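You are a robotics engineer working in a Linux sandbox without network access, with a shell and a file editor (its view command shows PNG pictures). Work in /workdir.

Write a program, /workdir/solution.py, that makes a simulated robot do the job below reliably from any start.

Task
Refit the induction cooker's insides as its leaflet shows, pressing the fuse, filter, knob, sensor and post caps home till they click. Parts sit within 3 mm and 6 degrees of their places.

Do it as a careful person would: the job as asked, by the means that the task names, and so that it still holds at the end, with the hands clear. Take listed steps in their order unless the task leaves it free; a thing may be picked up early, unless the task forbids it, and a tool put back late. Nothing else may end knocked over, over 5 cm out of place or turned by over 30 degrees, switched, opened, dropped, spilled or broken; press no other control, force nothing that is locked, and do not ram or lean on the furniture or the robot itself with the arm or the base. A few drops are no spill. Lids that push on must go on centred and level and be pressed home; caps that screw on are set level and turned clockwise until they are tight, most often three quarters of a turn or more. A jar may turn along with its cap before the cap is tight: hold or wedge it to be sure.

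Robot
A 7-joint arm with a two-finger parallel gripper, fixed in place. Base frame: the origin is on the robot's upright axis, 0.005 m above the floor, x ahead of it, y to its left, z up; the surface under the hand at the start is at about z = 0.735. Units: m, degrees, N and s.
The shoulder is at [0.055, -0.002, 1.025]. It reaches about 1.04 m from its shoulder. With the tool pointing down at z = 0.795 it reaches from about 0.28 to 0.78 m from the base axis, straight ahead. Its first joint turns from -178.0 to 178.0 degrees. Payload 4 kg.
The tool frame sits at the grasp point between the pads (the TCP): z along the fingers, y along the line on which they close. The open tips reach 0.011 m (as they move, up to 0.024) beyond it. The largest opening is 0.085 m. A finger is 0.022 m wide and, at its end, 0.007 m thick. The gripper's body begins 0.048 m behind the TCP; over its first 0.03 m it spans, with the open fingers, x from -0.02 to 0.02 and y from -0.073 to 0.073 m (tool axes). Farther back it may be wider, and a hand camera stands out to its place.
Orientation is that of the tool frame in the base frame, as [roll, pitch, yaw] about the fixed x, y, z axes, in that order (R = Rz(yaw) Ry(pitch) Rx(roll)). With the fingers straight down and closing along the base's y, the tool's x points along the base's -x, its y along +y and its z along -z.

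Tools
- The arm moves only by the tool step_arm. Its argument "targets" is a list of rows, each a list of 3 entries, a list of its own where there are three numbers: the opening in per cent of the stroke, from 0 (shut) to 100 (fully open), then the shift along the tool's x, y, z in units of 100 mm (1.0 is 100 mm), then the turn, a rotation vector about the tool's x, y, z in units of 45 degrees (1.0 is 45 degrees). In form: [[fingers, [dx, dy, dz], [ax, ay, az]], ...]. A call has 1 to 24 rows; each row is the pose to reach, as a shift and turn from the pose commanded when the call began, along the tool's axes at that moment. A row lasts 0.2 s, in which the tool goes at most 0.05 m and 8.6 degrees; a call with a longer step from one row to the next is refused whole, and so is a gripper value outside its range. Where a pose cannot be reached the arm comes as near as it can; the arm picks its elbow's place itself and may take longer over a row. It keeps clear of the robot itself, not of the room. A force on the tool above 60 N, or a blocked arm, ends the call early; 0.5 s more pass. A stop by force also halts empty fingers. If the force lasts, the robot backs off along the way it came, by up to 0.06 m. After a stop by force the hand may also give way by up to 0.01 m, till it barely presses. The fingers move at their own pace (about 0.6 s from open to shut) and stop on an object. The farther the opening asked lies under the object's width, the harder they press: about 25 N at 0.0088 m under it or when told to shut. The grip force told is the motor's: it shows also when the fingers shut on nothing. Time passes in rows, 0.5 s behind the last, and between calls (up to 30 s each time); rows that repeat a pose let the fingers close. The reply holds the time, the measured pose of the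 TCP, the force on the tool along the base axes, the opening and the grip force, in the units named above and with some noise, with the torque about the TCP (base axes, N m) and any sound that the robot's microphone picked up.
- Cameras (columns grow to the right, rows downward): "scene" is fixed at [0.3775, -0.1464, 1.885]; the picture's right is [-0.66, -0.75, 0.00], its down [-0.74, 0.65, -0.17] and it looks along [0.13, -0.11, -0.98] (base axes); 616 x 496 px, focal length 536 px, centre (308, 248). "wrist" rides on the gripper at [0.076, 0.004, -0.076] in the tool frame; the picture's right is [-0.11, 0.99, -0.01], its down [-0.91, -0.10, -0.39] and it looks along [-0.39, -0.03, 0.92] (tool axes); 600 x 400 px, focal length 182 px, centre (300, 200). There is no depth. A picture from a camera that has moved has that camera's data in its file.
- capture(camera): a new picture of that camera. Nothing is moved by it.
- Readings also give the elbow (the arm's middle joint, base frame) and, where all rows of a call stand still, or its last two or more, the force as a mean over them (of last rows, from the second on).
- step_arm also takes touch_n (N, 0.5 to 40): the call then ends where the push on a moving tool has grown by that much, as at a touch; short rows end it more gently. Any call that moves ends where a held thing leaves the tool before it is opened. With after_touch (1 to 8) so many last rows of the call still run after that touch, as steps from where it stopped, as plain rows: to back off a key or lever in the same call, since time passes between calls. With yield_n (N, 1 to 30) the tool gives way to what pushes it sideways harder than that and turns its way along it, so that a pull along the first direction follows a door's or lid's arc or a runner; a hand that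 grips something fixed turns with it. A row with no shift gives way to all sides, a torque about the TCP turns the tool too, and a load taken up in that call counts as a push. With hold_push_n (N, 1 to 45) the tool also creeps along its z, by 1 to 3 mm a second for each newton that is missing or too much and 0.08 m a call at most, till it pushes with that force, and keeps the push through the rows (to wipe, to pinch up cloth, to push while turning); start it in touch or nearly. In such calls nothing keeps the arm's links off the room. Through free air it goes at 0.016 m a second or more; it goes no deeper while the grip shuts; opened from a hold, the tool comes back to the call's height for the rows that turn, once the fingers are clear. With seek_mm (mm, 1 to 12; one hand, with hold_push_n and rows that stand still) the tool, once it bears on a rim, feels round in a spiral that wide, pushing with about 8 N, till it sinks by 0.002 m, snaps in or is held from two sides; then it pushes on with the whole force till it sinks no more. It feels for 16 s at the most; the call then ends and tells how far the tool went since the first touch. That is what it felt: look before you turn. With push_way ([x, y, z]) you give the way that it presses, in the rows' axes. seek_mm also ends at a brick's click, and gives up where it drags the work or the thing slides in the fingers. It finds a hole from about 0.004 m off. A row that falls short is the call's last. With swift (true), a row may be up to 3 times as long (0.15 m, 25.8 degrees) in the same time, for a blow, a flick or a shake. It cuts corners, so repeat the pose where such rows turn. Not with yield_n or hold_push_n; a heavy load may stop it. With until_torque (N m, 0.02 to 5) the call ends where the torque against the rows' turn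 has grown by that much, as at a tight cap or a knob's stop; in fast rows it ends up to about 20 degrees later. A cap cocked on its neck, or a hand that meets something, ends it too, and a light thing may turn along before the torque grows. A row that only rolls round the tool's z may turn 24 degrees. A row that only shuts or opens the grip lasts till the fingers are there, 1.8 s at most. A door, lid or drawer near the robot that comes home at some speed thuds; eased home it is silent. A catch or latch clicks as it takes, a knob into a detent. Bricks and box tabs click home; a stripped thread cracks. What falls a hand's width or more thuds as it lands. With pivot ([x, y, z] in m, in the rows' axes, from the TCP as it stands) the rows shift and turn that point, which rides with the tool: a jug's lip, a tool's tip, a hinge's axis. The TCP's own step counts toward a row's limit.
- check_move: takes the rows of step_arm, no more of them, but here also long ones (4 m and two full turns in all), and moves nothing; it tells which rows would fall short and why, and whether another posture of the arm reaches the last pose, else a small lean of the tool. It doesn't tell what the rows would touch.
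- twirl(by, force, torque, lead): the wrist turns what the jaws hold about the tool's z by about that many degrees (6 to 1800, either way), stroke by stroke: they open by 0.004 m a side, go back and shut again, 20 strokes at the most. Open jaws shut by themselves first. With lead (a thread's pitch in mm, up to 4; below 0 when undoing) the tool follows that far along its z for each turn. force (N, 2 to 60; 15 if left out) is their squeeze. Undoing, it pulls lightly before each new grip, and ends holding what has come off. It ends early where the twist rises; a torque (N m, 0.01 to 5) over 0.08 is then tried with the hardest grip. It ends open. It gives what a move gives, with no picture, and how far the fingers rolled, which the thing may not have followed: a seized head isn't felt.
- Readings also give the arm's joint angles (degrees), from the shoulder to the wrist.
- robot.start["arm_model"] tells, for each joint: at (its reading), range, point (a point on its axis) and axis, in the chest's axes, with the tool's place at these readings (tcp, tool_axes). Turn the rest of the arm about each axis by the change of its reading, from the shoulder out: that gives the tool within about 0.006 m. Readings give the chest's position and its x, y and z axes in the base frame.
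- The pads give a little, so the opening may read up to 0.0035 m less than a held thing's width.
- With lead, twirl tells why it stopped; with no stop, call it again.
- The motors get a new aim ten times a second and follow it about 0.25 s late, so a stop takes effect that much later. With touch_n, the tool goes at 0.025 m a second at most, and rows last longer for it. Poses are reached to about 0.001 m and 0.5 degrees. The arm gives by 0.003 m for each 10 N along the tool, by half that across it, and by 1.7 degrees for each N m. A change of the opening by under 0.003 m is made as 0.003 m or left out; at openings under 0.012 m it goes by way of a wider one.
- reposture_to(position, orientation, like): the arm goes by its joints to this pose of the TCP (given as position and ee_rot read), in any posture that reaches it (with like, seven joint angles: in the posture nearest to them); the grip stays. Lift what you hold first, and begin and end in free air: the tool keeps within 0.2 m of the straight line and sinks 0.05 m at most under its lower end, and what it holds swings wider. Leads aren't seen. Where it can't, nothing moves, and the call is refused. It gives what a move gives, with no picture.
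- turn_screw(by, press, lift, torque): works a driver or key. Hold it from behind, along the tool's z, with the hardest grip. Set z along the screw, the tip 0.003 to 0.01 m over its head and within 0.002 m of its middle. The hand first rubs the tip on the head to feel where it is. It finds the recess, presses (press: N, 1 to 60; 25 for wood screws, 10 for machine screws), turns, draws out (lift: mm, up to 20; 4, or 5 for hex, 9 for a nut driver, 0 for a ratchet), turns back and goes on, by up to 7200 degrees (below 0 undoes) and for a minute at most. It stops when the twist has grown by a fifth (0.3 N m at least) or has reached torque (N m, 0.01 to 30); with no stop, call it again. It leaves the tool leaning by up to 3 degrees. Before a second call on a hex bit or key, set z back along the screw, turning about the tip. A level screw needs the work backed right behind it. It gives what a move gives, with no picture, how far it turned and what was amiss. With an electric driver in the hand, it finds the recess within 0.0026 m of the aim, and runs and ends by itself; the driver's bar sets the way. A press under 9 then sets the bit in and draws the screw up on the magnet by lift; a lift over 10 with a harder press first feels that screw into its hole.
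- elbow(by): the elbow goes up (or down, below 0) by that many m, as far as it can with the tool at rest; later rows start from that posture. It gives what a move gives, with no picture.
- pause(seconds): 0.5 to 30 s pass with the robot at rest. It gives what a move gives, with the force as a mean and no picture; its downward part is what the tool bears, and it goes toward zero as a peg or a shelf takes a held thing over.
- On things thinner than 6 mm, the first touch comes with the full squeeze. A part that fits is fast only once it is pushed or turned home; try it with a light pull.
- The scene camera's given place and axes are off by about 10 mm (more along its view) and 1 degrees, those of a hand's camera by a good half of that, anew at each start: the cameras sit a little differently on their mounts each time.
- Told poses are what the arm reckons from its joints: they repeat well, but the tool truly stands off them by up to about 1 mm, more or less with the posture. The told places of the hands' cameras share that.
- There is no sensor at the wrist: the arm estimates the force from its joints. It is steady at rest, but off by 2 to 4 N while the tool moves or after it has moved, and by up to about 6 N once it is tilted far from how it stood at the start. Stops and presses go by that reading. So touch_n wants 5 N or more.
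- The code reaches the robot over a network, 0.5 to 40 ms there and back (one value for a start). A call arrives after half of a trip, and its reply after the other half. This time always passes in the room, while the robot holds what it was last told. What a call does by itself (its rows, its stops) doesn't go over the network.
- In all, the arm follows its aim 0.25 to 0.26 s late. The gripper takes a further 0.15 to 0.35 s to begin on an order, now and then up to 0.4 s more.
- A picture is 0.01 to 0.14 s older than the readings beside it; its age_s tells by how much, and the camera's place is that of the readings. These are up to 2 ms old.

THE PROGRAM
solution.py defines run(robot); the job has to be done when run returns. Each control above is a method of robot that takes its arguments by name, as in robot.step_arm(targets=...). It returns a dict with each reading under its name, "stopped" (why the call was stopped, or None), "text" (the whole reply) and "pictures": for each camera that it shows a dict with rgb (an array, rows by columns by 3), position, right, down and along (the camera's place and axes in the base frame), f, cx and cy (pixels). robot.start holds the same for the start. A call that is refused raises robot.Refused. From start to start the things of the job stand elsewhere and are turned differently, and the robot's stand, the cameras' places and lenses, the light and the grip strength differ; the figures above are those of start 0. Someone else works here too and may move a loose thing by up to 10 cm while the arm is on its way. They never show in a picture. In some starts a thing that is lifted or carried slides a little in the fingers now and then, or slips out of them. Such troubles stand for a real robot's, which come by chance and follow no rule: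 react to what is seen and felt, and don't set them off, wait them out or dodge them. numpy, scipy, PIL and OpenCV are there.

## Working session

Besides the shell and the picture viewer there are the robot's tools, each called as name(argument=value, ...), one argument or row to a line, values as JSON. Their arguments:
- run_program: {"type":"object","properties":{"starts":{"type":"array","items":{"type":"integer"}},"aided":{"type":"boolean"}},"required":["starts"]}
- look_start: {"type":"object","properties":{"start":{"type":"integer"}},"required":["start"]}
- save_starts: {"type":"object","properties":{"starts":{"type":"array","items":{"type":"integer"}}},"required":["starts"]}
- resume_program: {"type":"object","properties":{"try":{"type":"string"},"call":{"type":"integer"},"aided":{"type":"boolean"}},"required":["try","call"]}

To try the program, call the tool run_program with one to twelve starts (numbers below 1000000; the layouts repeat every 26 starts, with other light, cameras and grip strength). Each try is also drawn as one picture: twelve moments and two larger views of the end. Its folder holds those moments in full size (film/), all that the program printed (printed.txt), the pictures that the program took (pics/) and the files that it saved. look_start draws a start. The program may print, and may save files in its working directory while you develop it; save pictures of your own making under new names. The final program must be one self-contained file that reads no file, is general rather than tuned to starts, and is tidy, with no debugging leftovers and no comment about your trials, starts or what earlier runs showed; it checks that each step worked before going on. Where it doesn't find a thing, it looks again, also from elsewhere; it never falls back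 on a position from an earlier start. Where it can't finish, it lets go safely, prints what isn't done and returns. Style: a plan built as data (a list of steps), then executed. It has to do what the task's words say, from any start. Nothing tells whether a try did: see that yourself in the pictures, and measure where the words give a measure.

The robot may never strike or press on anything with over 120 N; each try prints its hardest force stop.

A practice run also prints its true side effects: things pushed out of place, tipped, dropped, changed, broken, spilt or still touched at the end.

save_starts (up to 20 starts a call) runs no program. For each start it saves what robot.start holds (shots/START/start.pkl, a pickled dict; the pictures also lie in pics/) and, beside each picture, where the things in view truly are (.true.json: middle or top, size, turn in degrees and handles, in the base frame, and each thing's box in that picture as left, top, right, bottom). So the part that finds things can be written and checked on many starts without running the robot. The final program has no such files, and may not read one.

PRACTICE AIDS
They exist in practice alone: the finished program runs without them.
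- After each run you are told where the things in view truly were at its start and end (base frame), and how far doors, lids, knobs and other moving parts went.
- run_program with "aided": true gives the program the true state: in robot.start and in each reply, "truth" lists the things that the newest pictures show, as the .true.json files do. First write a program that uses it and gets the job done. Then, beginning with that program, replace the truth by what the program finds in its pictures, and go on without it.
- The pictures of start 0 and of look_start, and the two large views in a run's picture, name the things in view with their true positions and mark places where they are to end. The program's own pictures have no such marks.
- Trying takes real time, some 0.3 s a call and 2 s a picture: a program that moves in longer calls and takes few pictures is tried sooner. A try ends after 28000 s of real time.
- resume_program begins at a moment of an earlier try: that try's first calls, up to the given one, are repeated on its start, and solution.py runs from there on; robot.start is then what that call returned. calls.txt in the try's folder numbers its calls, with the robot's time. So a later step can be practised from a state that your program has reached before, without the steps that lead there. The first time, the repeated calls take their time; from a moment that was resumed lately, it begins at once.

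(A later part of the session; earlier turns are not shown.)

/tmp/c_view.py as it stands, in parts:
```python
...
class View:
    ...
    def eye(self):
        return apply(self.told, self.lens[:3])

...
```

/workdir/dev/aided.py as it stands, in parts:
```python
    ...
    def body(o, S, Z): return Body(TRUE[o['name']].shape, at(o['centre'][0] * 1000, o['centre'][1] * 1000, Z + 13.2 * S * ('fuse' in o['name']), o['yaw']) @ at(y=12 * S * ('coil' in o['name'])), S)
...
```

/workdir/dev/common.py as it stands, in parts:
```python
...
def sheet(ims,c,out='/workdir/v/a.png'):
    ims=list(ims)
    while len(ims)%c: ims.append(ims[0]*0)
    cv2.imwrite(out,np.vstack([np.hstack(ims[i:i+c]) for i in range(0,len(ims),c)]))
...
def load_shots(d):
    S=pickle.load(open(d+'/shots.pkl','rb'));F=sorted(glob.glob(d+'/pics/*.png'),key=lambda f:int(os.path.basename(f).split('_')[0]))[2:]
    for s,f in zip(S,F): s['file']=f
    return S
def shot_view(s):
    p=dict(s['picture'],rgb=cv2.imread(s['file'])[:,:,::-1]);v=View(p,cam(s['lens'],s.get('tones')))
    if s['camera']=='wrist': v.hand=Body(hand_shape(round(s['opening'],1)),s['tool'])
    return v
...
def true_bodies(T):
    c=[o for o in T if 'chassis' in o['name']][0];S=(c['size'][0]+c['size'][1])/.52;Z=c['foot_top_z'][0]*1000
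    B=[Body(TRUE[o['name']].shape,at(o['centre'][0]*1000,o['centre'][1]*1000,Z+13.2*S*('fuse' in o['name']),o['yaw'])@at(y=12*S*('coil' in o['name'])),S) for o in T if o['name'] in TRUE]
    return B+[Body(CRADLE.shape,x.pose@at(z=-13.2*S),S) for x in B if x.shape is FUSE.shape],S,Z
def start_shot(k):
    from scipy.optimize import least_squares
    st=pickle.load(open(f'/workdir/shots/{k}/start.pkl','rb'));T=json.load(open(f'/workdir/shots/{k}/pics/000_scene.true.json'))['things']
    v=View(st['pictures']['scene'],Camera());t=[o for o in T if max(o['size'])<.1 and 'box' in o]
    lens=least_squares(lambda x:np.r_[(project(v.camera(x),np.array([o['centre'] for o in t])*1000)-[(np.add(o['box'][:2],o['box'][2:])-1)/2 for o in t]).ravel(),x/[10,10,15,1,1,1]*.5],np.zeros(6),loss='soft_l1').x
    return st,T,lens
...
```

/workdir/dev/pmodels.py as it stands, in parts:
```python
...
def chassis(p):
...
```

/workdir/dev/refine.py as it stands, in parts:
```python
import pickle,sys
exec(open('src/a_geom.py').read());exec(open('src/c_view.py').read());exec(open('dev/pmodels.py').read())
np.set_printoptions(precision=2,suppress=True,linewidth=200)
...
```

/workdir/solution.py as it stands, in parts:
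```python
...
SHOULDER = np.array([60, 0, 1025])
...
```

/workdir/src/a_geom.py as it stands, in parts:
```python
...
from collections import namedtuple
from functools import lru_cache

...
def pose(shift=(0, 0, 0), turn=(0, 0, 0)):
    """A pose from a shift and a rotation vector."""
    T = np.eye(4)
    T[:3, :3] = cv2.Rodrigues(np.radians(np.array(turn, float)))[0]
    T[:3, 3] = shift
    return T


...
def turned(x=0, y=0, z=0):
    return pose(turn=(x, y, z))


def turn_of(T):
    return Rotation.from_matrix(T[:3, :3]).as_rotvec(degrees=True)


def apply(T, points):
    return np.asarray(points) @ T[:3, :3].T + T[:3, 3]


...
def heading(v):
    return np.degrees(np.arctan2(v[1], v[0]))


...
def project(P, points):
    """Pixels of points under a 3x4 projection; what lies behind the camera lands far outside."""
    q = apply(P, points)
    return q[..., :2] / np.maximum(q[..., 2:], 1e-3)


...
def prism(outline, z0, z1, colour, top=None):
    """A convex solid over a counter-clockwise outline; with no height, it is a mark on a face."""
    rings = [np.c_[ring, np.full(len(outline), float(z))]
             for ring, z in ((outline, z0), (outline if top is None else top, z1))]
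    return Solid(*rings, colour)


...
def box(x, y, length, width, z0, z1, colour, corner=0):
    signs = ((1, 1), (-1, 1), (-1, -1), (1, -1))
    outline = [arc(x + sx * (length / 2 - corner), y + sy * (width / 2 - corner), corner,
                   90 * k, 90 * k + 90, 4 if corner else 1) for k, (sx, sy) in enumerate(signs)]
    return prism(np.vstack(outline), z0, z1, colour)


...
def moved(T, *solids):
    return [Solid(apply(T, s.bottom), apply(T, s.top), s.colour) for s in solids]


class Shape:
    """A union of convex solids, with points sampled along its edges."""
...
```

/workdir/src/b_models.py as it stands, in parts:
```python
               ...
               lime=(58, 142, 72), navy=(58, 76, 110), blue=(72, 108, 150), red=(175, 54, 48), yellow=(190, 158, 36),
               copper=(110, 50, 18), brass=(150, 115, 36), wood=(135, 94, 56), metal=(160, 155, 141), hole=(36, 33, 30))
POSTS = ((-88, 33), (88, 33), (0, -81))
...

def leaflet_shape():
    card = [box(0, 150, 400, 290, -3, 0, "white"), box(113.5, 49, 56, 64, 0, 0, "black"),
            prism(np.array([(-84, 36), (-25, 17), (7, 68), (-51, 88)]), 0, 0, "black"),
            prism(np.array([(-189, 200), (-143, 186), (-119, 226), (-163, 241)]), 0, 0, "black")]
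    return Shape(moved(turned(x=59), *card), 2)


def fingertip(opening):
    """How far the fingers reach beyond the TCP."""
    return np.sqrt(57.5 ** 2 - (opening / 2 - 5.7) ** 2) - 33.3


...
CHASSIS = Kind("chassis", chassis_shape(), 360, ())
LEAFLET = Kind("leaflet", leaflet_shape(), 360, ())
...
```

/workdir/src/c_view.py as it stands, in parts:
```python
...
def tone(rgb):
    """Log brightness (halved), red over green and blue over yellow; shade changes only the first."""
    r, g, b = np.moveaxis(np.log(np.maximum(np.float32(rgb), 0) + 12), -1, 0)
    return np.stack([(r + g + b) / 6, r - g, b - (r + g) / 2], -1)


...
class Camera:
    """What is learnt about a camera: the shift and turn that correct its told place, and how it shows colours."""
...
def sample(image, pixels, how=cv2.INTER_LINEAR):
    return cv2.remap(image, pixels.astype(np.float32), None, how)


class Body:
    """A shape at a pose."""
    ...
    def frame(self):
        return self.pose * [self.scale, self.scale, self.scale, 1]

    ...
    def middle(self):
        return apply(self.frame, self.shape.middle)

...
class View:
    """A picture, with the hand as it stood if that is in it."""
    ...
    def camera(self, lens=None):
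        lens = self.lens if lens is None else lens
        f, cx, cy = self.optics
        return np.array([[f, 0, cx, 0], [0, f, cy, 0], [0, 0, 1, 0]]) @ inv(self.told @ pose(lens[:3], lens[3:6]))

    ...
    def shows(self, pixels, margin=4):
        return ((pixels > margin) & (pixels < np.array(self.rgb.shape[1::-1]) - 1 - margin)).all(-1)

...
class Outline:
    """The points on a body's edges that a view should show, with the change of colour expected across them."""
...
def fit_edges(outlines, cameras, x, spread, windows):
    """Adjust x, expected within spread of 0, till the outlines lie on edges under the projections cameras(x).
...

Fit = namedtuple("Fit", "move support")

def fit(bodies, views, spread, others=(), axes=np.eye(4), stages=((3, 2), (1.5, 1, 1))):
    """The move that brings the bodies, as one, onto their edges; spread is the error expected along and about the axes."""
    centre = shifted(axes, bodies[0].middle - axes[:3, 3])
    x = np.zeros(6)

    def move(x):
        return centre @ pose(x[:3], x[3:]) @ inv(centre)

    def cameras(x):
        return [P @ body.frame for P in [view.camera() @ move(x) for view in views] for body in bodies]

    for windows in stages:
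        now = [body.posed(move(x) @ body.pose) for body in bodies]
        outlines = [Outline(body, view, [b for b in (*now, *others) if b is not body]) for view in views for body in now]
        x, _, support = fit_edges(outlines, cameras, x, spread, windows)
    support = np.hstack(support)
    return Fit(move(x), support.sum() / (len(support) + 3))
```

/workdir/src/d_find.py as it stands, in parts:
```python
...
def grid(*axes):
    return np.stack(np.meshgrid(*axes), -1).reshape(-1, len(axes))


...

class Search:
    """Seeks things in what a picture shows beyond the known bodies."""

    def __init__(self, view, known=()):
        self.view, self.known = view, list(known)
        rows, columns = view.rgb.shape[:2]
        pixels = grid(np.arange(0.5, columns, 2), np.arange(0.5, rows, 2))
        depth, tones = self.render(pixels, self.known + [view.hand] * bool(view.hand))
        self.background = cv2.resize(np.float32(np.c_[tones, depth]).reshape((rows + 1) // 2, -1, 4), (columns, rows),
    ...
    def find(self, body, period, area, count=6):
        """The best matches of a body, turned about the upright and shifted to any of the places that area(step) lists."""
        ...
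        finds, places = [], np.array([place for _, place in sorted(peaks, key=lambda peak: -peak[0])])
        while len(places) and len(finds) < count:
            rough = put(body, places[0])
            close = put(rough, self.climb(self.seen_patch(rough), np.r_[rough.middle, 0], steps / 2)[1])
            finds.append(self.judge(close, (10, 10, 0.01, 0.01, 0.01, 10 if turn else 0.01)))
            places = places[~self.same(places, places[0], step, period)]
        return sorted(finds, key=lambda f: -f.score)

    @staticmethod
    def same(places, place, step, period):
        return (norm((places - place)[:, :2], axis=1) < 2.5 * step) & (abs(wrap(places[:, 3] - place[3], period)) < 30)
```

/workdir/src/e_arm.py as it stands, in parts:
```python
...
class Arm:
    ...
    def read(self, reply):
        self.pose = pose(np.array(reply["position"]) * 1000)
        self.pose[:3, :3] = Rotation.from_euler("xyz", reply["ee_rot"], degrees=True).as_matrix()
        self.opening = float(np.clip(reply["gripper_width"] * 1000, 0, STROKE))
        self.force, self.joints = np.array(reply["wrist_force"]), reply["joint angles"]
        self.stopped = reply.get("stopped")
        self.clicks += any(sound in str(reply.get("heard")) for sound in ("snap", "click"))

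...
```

```bash
cd /workdir && export OMP_NUM_THREADS=1 && cat > dev/t0.py <<'E'
exec(open('/workdir/dev/common.py').read())
ims=[]
for k in (0,1,2,4,12,13):
    S=load_shots(f'runs/010_start{k}');ims.append(cv2.imread(S[0]['file']))
sheet(ims,3)
E
python3 dev/t0.py; cat dev/show.py dev/sheet.py; python3 -c "
import json;T=json.load(open('shots/0/pics/000_scene.true.json'));print(T.keys());[print(o) for o in T['things'][:3]];print([o['name'] for o in T['things']])"
```

```text
exec(open('/workdir/dev/common.py').read())
# show.py run first last [cols] [scale]
S=[s for s in load_shots(sys.argv[1]) if int(sys.argv[2])<=s['call']<=int(sys.argv[3])];ims=[];sc=float(sys.argv[5]) if len(sys.argv)>5 else 1
for s in S:
    im=cv2.imread(s['file']);im=cv2.resize(im[::-1,::-1] if s['camera']=='wrist' else im,(int(600*sc),int(400*sc)),interpolation=cv2.INTER_AREA if sc<=1 else cv2.INTER_CUBIC);cv2.putText(im,str(s['call']),(5,15),0,.5,(0,255,255));ims.append(im)
sheet(ims,int(sys.argv[4]) if len(sys.argv)>4 else 3)
import sys,cv2,numpy as np
# usage: sheet.py out cols scale rot files...
out,cols,sc,rot=sys.argv[1],int(sys.argv[2]),float(sys.argv[3]),int(sys.argv[4])
ims=[]
for f in sys.argv[5:]:
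    im=cv2.imread(f)
    if rot: im=im[::-1,::-1]
    im=cv2.resize(im,None,fx=sc,fy=sc,interpolation=cv2.INTER_CUBIC if sc>=1 else cv2.INTER_AREA)
    cv2.putText(im,f.split('/')[-1][:-4],(5,15),0,.5,(0,255,255),1)
    ims.append(im)
H=max(i.shape[0] for i in ims);W=max(i.shape[1] for i in ims)
ims=[cv2.copyMakeBorder(i,0,H-i.shape[0],0,W-i.shape[1],cv2.BORDER_CONSTANT) for i in ims]
while len(ims)%cols: ims.append(ims[0]*0)
cv2.imwrite(out,np.vstack([np.hstack(ims[r:r+cols]) for r in range(0,len(ims),cols)]))
dict_keys(['time_s', 'things'])
{'name': 'cooker chassis', 'centre': [0.476, -0.34, 0.768], 'size': [0.258, 0.301, 0.065], 'yaw': -131.0, 'tilt': 0, 'foot_top_z': [0.735, 0.8], 'box': [284, 174, 410, 318]}
{'name': 'power board', 'centre': [0.776, -0.272, 0.75], 'size': [0.204, 0.086, 0.03], 'yaw': -131.0, 'tilt': 0, 'foot_top_z': [0.735, 0.765], 'box': [184, 147, 277, 186]}
{'name': 'heat sink', 'centre': [0.624, -0.158, 0.749], 'size': [0.084, 0.039, 0.027], 'yaw': 41.0, 'tilt': 0, 'foot_top_z': [0.735, 0.762], 'box': [215, 238, 257, 262]}
['cooker chassis', 'power board', 'heat sink', 'cooling fan', 'display board', 'induction coil', 'blue sleeve', 'blue sleeve', 'blue sleeve', 'ceramic fuse', 'mains filter', 'red dial knob', 'heat sensor', 'green post cap', 'green post cap', 'green post cap']
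```

View /workdir/v/a.png

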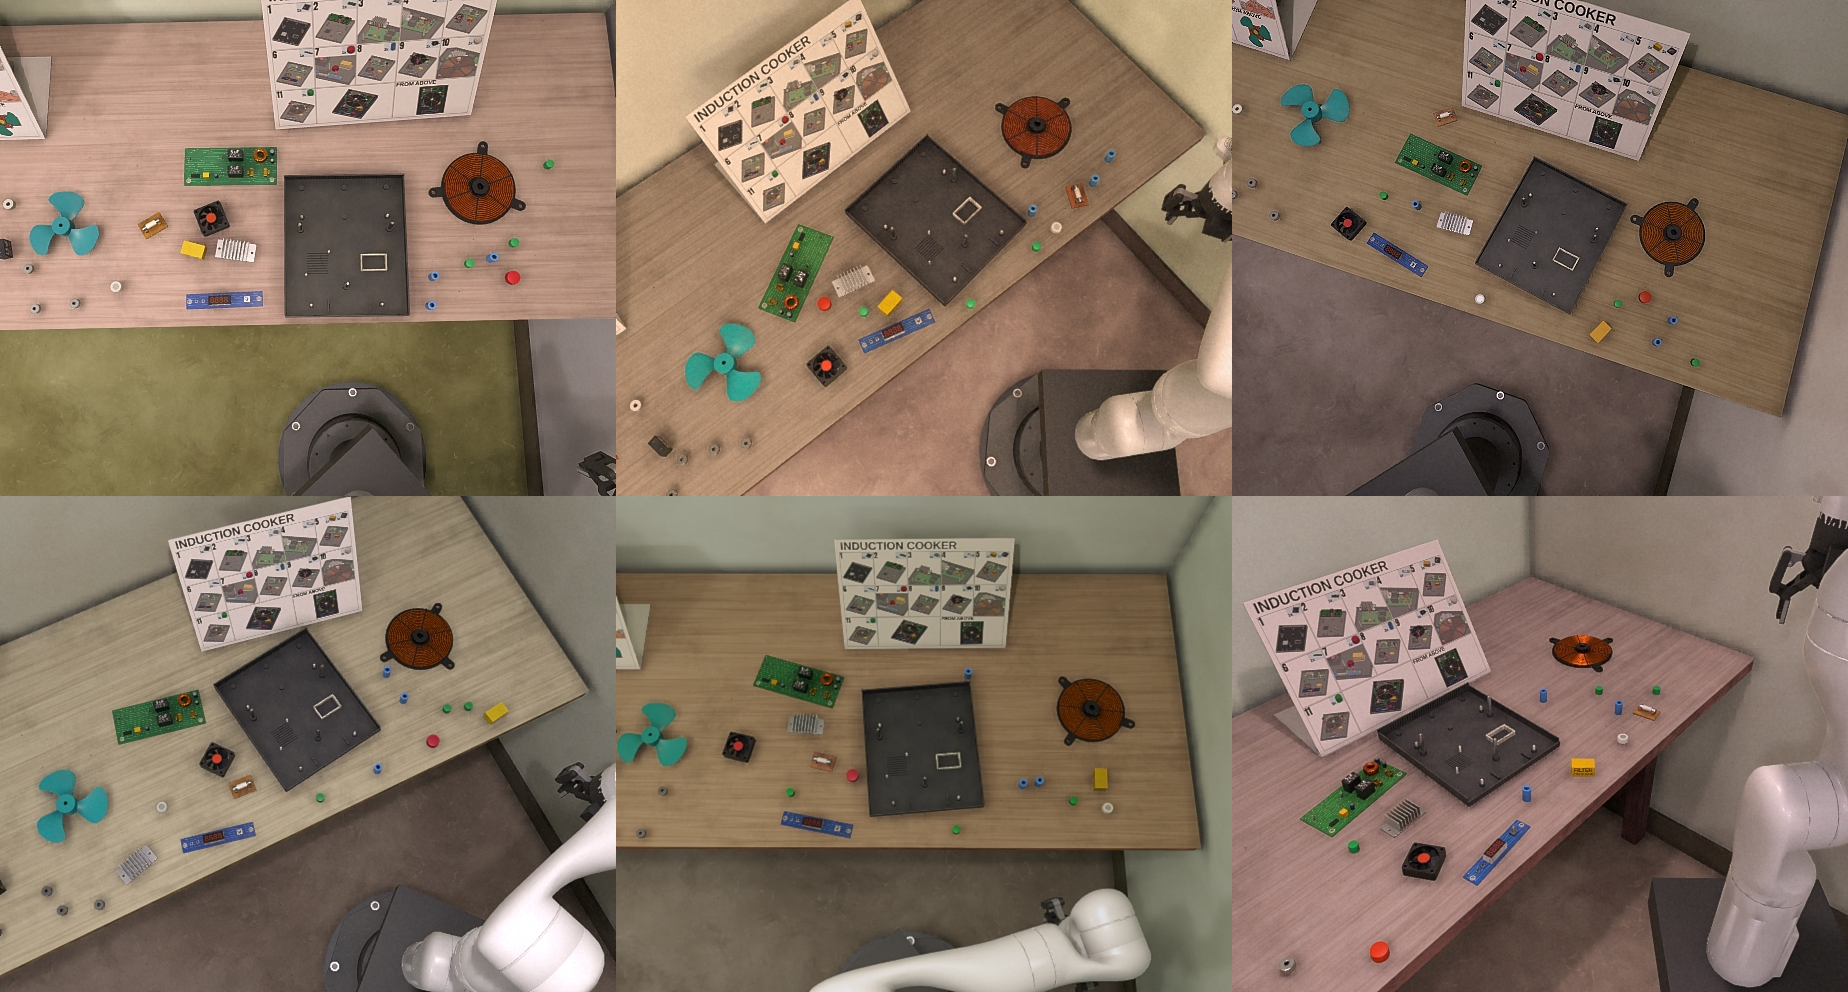

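```bash
cd /workdir && export OMP_NUM_THREADS=1 && python3 - <<'E'
import re
s=open('src/b_models.py').read()
a=s.index('def leaflet_shape');b=s.index('def fingertip')
s=s[:a]+'''def leaflet_shape():
    rhombus = np.array([(-35, -12), (11, -27), (35, 12), (-10, 27)])
    card = [box(0, 150, 400, 290, -3, 0, "white"), box(113.5, 49, 56, 64, 0, 0, "black"),
            prism(1.3 * rhombus + (-38, 52), 0, 0, "black"), prism(rhombus + (-154, 213), 0, 0, "black")]
    card += [prism(rhombus + spot, 0, 0, "grey")
             for spot in ((-154, 45), (-154, 130), (0, 130), (77, 130), (-77, 213), (154, 213))]
    card += [box(*spot, 72, 58, 0, 0, "grey") for spot in ((-77, 130), (154, 130), (0, 213), (77, 213))]
    return Shape(moved(turned(x=59), *card), 2)


'''+s[b:]
s=s.replace('''hole=(36, 33, 30))''','''hole=(36, 33, 30),
               grey=(100, 98, 90))''')
open('src/b_models.py','w').write(s)
s=open('src/d_find.py').read()
s=s.replace('''class Search:''','''def sector(height, step, radii=(330, 980), azimuths=(-108, 40)):
    """Spots on the table around the robot."""
    spots = grid(*[np.arange(-radii[1], radii[1], step)] * 2)
    spots = spots[(np.digitize(norm(spots, axis=1), radii) == 1) & (np.digitize(heading(spots.T), azimuths) == 1)]
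    return np.c_[spots + SHOULDER[:2], np.full(len(spots), height)]


def disc(middle, radius, step):
    spots = grid(*[np.arange(-(radius // step), radius // step + 1) * step] * 2, [0])
    return middle + spots[norm(spots, axis=1) <= radius]


class Search:''')
open('src/d_find.py','w').write(s)
E
cat >> dev/common.py <<'E'
def learn_table(v,z):
    px=project(v.camera(),sector(z,12,(520,800),(-75,-15)));px=px[v.shows(px)]
    v.tones[0]=np.median(tone(sample(v.rgb,px[None])[0]),0)
def parked(k):
    d=sorted(glob.glob(f'/workdir/runs/01[0-3]_start{k}'))[-1];S=load_shots(d);s=S[0]
    return dict(s['picture'],rgb=cv2.imread(s['file'])[:,:,::-1]),s['truth']
E
cat > dev/t1.py <<'E'
exec(open('/workdir/dev/common.py').read())
ims=[]
for k in map(int,sys.argv[1:]):
    if k<100: st,T,lens=start_shot(k);p=st['pictures']['scene']
    else: p,T=parked(k-100)
    v=View(p,Camera());learn_table(v,740);B,S,Z=true_bodies(T);t=time.time()
    s=Search(v);F=s.find(Body(CHASSIS.shape,np.eye(4)),360,lambda step:sector(740,step,(380,800)))
    t1=time.time()
    L=sorted([f for sc in (.85,1,1.15) for f in s.find(Body(LEAFLET.shape,np.eye(4),sc),360,lambda step:sector(740,step,(600,1150),(-80,-10)),2)],key=lambda f:-f.score)
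    print(k,'%.2f'%S,'ch',[(round(f.likeness,2).item(),round(f.support,2).item()) for f in F[:3]],F[0].body.middle-B[0].middle,'%.0f'%turn_of(inv(B[0].pose)@F[0].body.pose)[2],'leaf',np.array([(f.likeness,f.support,f.body.scale) for f in L[:2]]).ravel(),'%.1f %.1f'%(t1-t,time.time()-t1))
    im=np.ascontiguousarray(p['rgb'][:,:,::-1])
    for f in (F[0],L[0]):
        for u in project(v.camera()@f.body.frame,Outline(f.body,v).points): im[int(u[1]+.5),int(u[0]+.5)]=(0,255,255)
    ims.append(cv2.resize(im,None,fx=.75,fy=.75,interpolation=cv2.INTER_AREA))
sheet(ims,4)
E
python3 dev/t1.py 100 101 102 103 104 106 112 113 18 20 21 27
```

```text
100 1.07 ch [(0.66, 0.25), (0.72, 0.18), (0.68, 0.18)] [-15.36  27.07   2.75] -90 leaf [0.58 0.2  1.15 0.5  0.21 1.  ] 1.0 2.4
101 1.08 ch [(0.57, 0.28), (0.62, 0.24), (0.62, 0.24)] [-20.55  -5.49  -2.37] -1 leaf [0.48 0.24 1.   0.39 0.14 1.15] 0.7 2.3
102 0.96 ch [(0.84, 0.53), (0.83, 0.37), (0.6, 0.15)] [-2.38 -0.71 -8.9 ] -1 leaf [0.52 0.29 1.   0.5  0.2  1.15] 0.7 1.9
103 0.96 ch [(0.72, 0.27), (0.72, 0.26), (0.49, 0.17)] [-14.7    5.49  -2.85] 0 leaf [0.55 0.25 1.   0.36 0.2  1.  ] 0.7 1.9
104 1.05 ch [(0.58, 0.3), (0.49, 0.22), (0.44, 0.18)] [-7.16 -6.79  5.5 ] -1 leaf [0.58 0.18 1.   0.4  0.19 0.85] 0.8 1.9
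106 1.04 ch [(0.81, 0.4), (0.75, 0.28), (0.65, 0.16)] [20.74 14.42  7.9 ] 1 leaf [0.58 0.19 1.15 0.57 0.18 1.  ] 0.7 2.1
112 1.07 ch [(0.82, 0.23), (0.71, 0.16), (0.67, 0.16)] [-5.87 12.5   6.87] -4 leaf [0.63 0.16 1.   0.45 0.07 1.15] 1.0 2.6
113 0.95 ch [(0.54, 0.29), (0.5, 0.28), (0.43, 0.2)] [-9.22 49.64 -4.62] 179 leaf [0.5  0.4  1.   0.3  0.16 0.85] 0.7 1.8
18 1.05 ch [(0.62, 0.32), (0.52, 0.24), (0.54, 0.22)] [-15.57  -9.95   4.44] -1 leaf [0.64 0.29 1.   0.43 0.19 0.85] 0.8 2.1
20 1.04 ch [(0.65, 0.25), (0.58, 0.23), (0.54, 0.23)] [38.45  1.73 -7.1 ] 1 leaf [0.52 0.18 1.15 0.45 0.2  1.  ] 0.8 2.2
21 1.03 ch [(0.77, 0.54), (0.65, 0.27), (0.47, 0.23)] [14.36  8.94  3.14] 1 leaf [0.55 0.37 1.   0.32 0.17 1.15] 0.7 1.8
27 1.08 ch [(0.63, 0.21), (0.58, 0.23), (0.55, 0.19)] [13.94 23.7  -2.37] -0 leaf [0.59 0.24 1.   0.32 0.16 1.  ] 0.8 2.1
```

View /workdir/v/a.png

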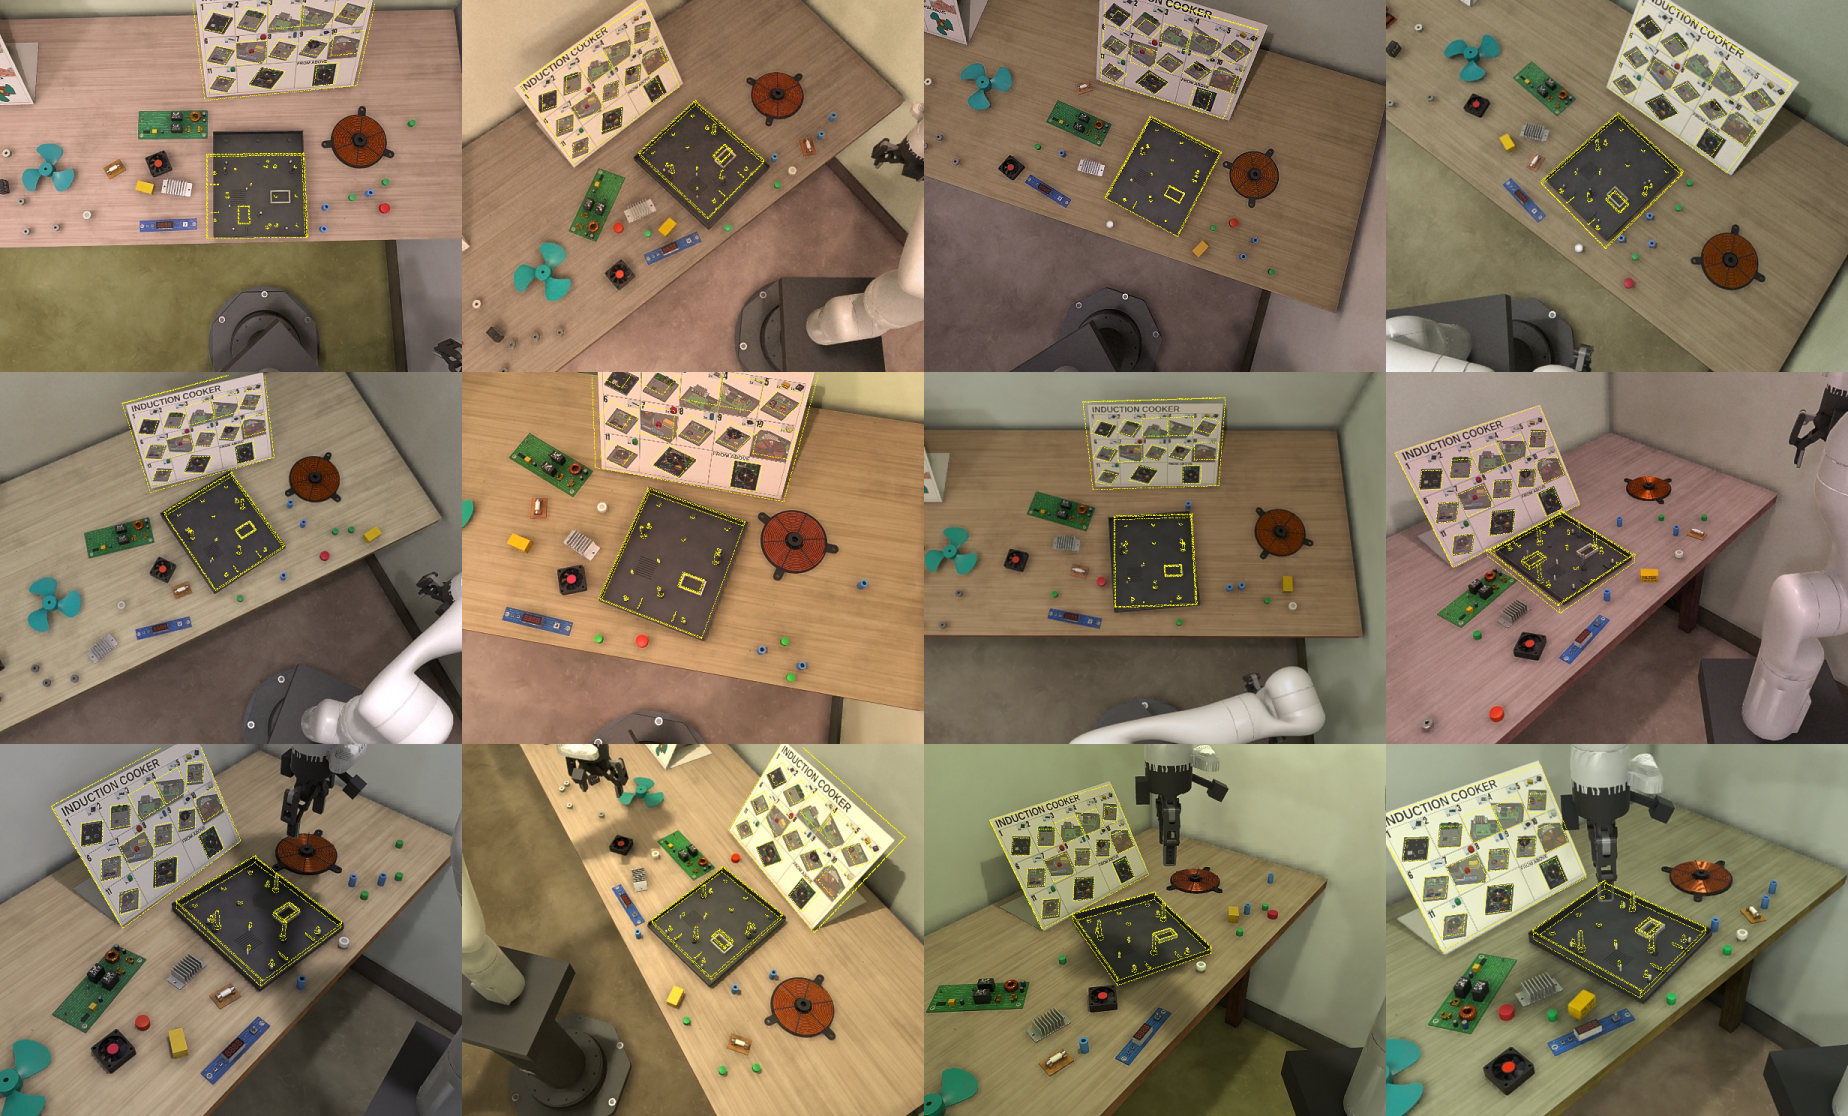

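```bash
cd /workdir && export OMP_NUM_THREADS=1 && python3 - <<'E'
s=open('src/d_find.py').read()
s=s.replace('''    @staticmethod
    def same(''','''    def find_any_size(self, kind, scales, area):
        rough = self.find(Body(kind.shape, np.eye(4), np.median(scales)), kind.period, area, 3)
        finds = [find for _, _, _, body in rough[:1] for scale in scales
                 for find in self.find(Body(kind.shape, np.eye(4), scale), kind.period,
                                       partial(disc, np.r_[body.middle[:2], body.pose[2, 3]], 60), 2)]
        return sorted(finds, key=lambda f: -f.score)

    @staticmethod
    def same(''')
s+='''

# ---------------------------------------------------------------- calibration

LENS_SPREAD = np.array([7, 7, 10, 0.6, 0.6, 0.6])


def fit_lens(view, bodies, spread, stages):
    """Correct the camera's place till the bodies lie on their edges, and tell how well they do."""
    for windows in stages:
        outlines = [Outline(body, view, [b for b in bodies if b is not body], 3) for body in bodies]
        view.lens[:], _, support = fit_edges(outlines, lambda x: [view.camera(x) @ b.frame for b in bodies],
                                             view.lens, spread, windows)
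    return share(support)


def seek_lens(view, bodies, spread, guesses):
    trials = []
    for view.lens[:] in guesses:
        trials.append((fit_lens(view, bodies, spread, ((8, 6, 4, 3), (2, 1.5, 1))), tuple(view.lens)))
    support, view.lens[:] = max(trials)
    return support


def lens_from_fingers(views):
    """Place the hand's camera by the fingers, which stand out dark in the brightest of all its views."""
    view = copy(views[0])
    view.rgb = np.max([v.rgb for v in views], 0)
    return seek_lens(view, [view.hand], (10, 10, 10, 0.02, 0.02, 0.02), grid(*[(-7, 0, 7)] * 2, (-12, 0, 12), *[[0]] * 3))


def lens_from_chassis(views, chassis):
    """Fit the hand's camera and the chassis' pose and size together; gives the chassis and its poorest support."""
    lens = views[0].lens

    def changed(x):
        return Body(chassis.shape, chassis.pose @ pose(x[6:9], x[9:12]), chassis.scale + x[12] / 100)

    def cameras(x):
        return [v.camera(x[:6]) @ b.frame for v in views for b in (changed(x), v.hand)]

    for windows in ((8, 6, 4), (4, 3, 2), (1.5, 1, 1)):
        outlines = [Outline(b, v, pitch=pitch) for v in views for b, pitch in ((chassis, 1.5), (v.hand, 6))]
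        x, _, support = fit_edges(outlines, cameras, np.r_[lens, np.zeros(7)],
                                  np.r_[LENS_SPREAD, 20, 20, 20, 0.05, 0.05, 5, 5], windows)
        lens[:], chassis = x[:6], changed(x)
    return chassis, min(share([s]) for s in support[::2])
'''
open('src/d_find.py','w').write(s)
s=open('src/c_view.py').read()
s=s.replace('''Fit = namedtuple(''','''def share(support):
    return sum(s.sum() for s in support) / (sum(map(len, support)) + 3)


Fit = namedtuple(''').replace('''    support = np.hstack(support)
    return Fit(move(x), support.sum() / (len(support) + 3))''','''    return Fit(move(x), share(support))''')
open('src/c_view.py','w').write(s)
s=open('src/a_geom.py').read()
s=s.replace("from functools import lru_cache","from copy import copy\nfrom functools import lru_cache, partial")
open('src/a_geom.py','w').write(s)
E
cat > dev/t2.py <<'E'
exec(open('/workdir/dev/common.py').read())
out={}
for k in map(int,sys.argv[1:]):
    S=load_shots(f'runs/010_start{k}');p,T=parked(k)
    sv=View(p,Camera());learn_table(sv,740);B,Sc,Z=true_bodies(T);t=time.time()
    F=Search(sv).find_any_size(CHASSIS,np.arange(.9,1.13,.03),partial(sector,740))
    print(k,'true %.3f %.1f'%(Sc,Z),np.array([(f.likeness,f.support,f.body.scale,turn_of(inv(B[0].pose)@f.body.pose)[2]) for f in F[:2]]).ravel(),'%.1f'%(time.time()-t))
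    W=Camera();V=[]
    for s in S[1:7]:
        v=shot_view(s);v.lens=W.lens;v.tones=W.tones;V.append(v)
    learn_table(V[0],740)
    sup=lens_from_fingers(V);print('   fingers',W.lens,'%.2f'%sup,'%.1f'%(time.time()-t))
    G=Search(V[0]).find_any_size(CHASSIS,np.arange(.86,1.17,.03),partial(disc,F[0].body.pose[:3,3],140))
    ch,sup=lens_from_chassis(V,G[0].body)
    print('   ',np.array(G[0][1:3]),W.lens,'%.2f'%sup,'%.3f'%ch.scale,ch.pose[:3,3]-B[0].pose[:3,3],turn_of(inv(B[0].pose)@ch.pose),'%.1f'%(time.time()-t))
    guess=np.r_[apply(inv(sv.told)@ch.frame@inv(F[0].body.frame),sv.eye),0,0,0]
    sup=seek_lens(sv,[ch],2*LENS_SPREAD,[guess])
    e=[project(sv.camera(),np.array(o['centre'])*1000)-(np.add(o['box'][:2],o['box'][2:])-1)/2 for o in T if max(o['size'])<.1]
    print('    scene',sv.lens,'%.2f'%sup,'px err max %.1f'%abs(np.array(e)).max())
    pickle.dump((W.lens,sv.lens,ch.pose,ch.scale),open(f'runs/010_start{k}/cal.pkl','wb'))
E
python3 dev/t2.py 0 1 2 3 > /tmp/a.txt & python3 dev/t2.py 4 6 12 13 > /tmp/b.txt; wait; cat /tmp/a.txt /tmp/b.txt
```

```text
0 true 1.075 735.0 [0.87 0.57 1.08 0.38 0.73 0.45 1.11 0.01] 2.7
   fingers [-2.93 -2.1  -3.44 -0.02  0.01 -0.01] 0.57 3.4
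    [0.59 0.45] [-2.96 -1.55 -3.62  0.18 -0.04 -0.24] 0.18 1.107 [-1.38 -0.43 -5.87] [-0.06 -1.02  0.09] 6.1
4 true 1.050 733.0 [0.58 0.57 1.05 0.21 0.6  0.45 1.02 0.1 ] 2.7
   fingers [-0.12 -9.09  8.24  0.    0.   -0.  ] 0.45 3.4
    [0.35 0.44] [-0.57 -7.11  3.94  0.59  0.13 -0.03] 0.64 1.052 [ 0.92 -0.74 -0.96] [ 0.13 -0.01  0.53] 6.1Traceback (most recent call last):
  File "/workdir/dev/t2.py", line 18, in <module>
    e=[project(sv.camera(),np.array(o['centre'])*1000)-(np.add(o['box'][:2],o['box'][2:])-1)/2 for o in T if max(o['size'])<.1]
                                                               ~^^^^^^^
KeyError: 'box'
Traceback (most recent call last):
  File "/workdir/dev/t2.py", line 18, in <module>
    e=[project(sv.camera(),np.array(o['centre'])*1000)-(np.add(o['box'][:2],o['box'][2:])-1)/2 for o in T if max(o['size'])<.1]
                                                               ~^^^^^^^
KeyError: 'box'
```

```bash
cd /workdir && export OMP_NUM_THREADS=1 && sed -i "s|e=\[project.*|c=np.array([b.middle for b in B]);e=project(sv.camera(),c)-project(sv.camera(start_shot(k)[2]),c);print('    views',np.array([fit([ch],[v],[.01]*6).support for v in V]),[[o['centre'][:2] for o in s['truth'] if 'chassis' in o['name']] for s in (S[1],S[6])])|" dev/t2.py && (python3 dev/t2.py 0 1 2 3 > /tmp/a.txt & python3 dev/t2.py 4 6 12 13 > /tmp/b.txt; wait; cat /tmp/a.txt /tmp/b.txt)
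```

```text
0 true 1.075 735.0 [0.87 0.57 1.08 0.38 0.73 0.45 1.11 0.01] 2.6
   fingers [-2.93 -2.1  -3.44 -0.02  0.01 -0.01] 0.57 3.3
    [0.59 0.45] [-2.96 -1.55 -3.62  0.18 -0.04 -0.24] 0.18 1.107 [-1.38 -0.43 -5.87] [-0.06 -1.02  0.09] 6.0
    views [0.6  0.22 0.18 0.27 0.22 0.19] [[[0.476, -0.34]], [[0.523, -0.386]]]
    scene [-17.88   7.06  -7.9    0.03  -1.04   0.19] 0.24 px err max 23.5
1 true 1.079 740.0 [ 0.76  0.51  1.08 -0.88  0.66  0.46  1.11 -0.8 ] 2.1
   fingers [ 0.37 -8.58  3.81 -0.    0.02  0.02] 0.51 2.7
    [0.52 0.3 ] [-1.09 -8.76  3.72 -0.19  0.52 -0.26] 0.18 1.131 [  5.78 -14.61   0.78] [   0.33    1.13 -179.87] 5.3
    views [0.24 0.21 0.19 0.32 0.18 0.21] [[[0.38, -0.457]], [[0.38, -0.457]]]
    scene [ -1.96   9.54 -27.58   0.33   0.17  -0.89] 0.21 px err max 16.3
2 true 0.963 750.0 [ 0.87  0.64  0.99 -1.35  0.82  0.41  0.96 -2.68] 2.1
   fingers [ 3.5   1.95 -4.58  0.    0.01  0.05] 0.44 2.9
    [0.54 0.39] [ 4.23  2.61 -4.94  0.34 -0.05  0.39] 0.57 0.963 [-0.05  0.52 -0.16] [-0.02  0.15 -0.41] 5.5
    views [0.61 0.57 0.62 0.67 0.63 0.62] [[[0.409, -0.522]], [[0.409, -0.522]]]
    scene [15.1  -0.18 19.18  0.23 -0.86 -0.92] 0.66 px err max 1.0
3 true 0.962 744.0 [0.82 0.54 0.96 0.06 0.8  0.41 0.93 0.1 ] 2.2
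   fingers [ 0.8   5.87 -0.34 -0.01 -0.01  0.02] 0.37 3.0
    [0.8  0.51] [ 2.23  4.55  0.89 -0.86 -0.18  0.57] 0.61 0.960 [-0.61 -0.57  0.83] [-0.02 -0.1  -0.25] 5.5
    views [0.62 0.61 0.65 0.7  0.69 0.67] [[[0.43, -0.431]], [[0.43, -0.431]]]
    scene [  0.9    4.53 -13.47   0.51   0.11   0.35] 0.66 px err max 0.5
4 true 1.050 733.0 [0.58 0.57 1.05 0.21 0.6  0.45 1.02 0.1 ] 2.6
   fingers [-0.12 -9.09  8.24  0.    0.   -0.  ] 0.45 3.2
    [0.35 0.44] [-0.57 -7.11  3.94  0.59  0.13 -0.03] 0.64 1.052 [ 0.92 -0.74 -0.96] [ 0.13 -0.01  0.53] 5.8
    views [0.67 0.65 0.77 0.78 0.73 0.67] [[[0.512, -0.401]], [[0.512, -0.401]]]
    scene [19.16 -4.12 -5.39 -0.27 -0.92 -0.06] 0.68 px err max 0.8
6 true 1.037 731.0 [0.86 0.6  1.02 0.62 0.83 0.42 1.05 0.68] 2.0
   fingers [-0.68 -2.96  3.41  0.    0.01  0.01] 0.45 2.7
    [0.6  0.45] [-1.12 -3.59  4.06 -0.23  0.51  0.42] 0.66 1.036 [ 0.23 -0.01  0.05] [-0.06 -0.07 -0.02] 5.4
    views [0.71 0.66 0.75 0.75 0.76 0.74] [[[0.419, -0.402]], [[0.419, -0.402]]]
    scene [15.17 -2.36 -5.96 -0.67  0.3   0.44] 0.69 px err max 1.5
12 true 1.071 731.0 [ 0.88  0.5   1.05 -0.42  0.87  0.34  1.02 -1.11] 2.2
   fingers [ 3.53 -2.51 -9.39 -0.01 -0.02 -0.02] 0.44 2.9
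    [0.74 0.5 ] [ 4.05 -2.19 -9.48  0.14 -0.3  -0.03] 0.56 1.072 [0.17 0.36 0.18] [ 0.    0.08 -0.45] 5.6
    views [0.64 0.63 0.7  0.77 0.66 0.57] [[[0.441, -0.421]], [[0.441, -0.421]]]
    scene [ 10.77   8.76 -18.73   0.76  -0.03   0.  ] 0.52 px err max 0.3
13 true 0.954 746.0 [ 0.81  0.55  0.93 -0.89  0.65  0.35  0.96  0.21] 2.0
   fingers [-0.86  6.76 17.55 -0.01 -0.   -0.  ] 0.33 2.7
    [0.64 0.4 ] [ 0.78  5.73 17.66 -0.68 -0.83  0.5 ] 0.50 0.949 [-0.16  1.26  0.78] [-0.12  0.03 -0.22] 5.2
    views [0.5  0.53 0.53 0.57 0.5  0.53] [[[0.475, -0.442]], [[0.475, -0.442]]]
    scene [  0.7  -14.67   3.47   0.92  -0.68  -0.54] 0.73 px err max 1.1
```

```bash
cd /workdir && export OMP_NUM_THREADS=1 && cat > dev/t0.py <<'E'
exec(open('/workdir/dev/common.py').read())
ims=[]
for k in (1,4,13):
    S=load_shots(f'runs/010_start{k}');ims.append(cv2.imread(S[1]['file']))
sheet(ims,3)
E
python3 dev/t0.py
```

```text
(no output)
```

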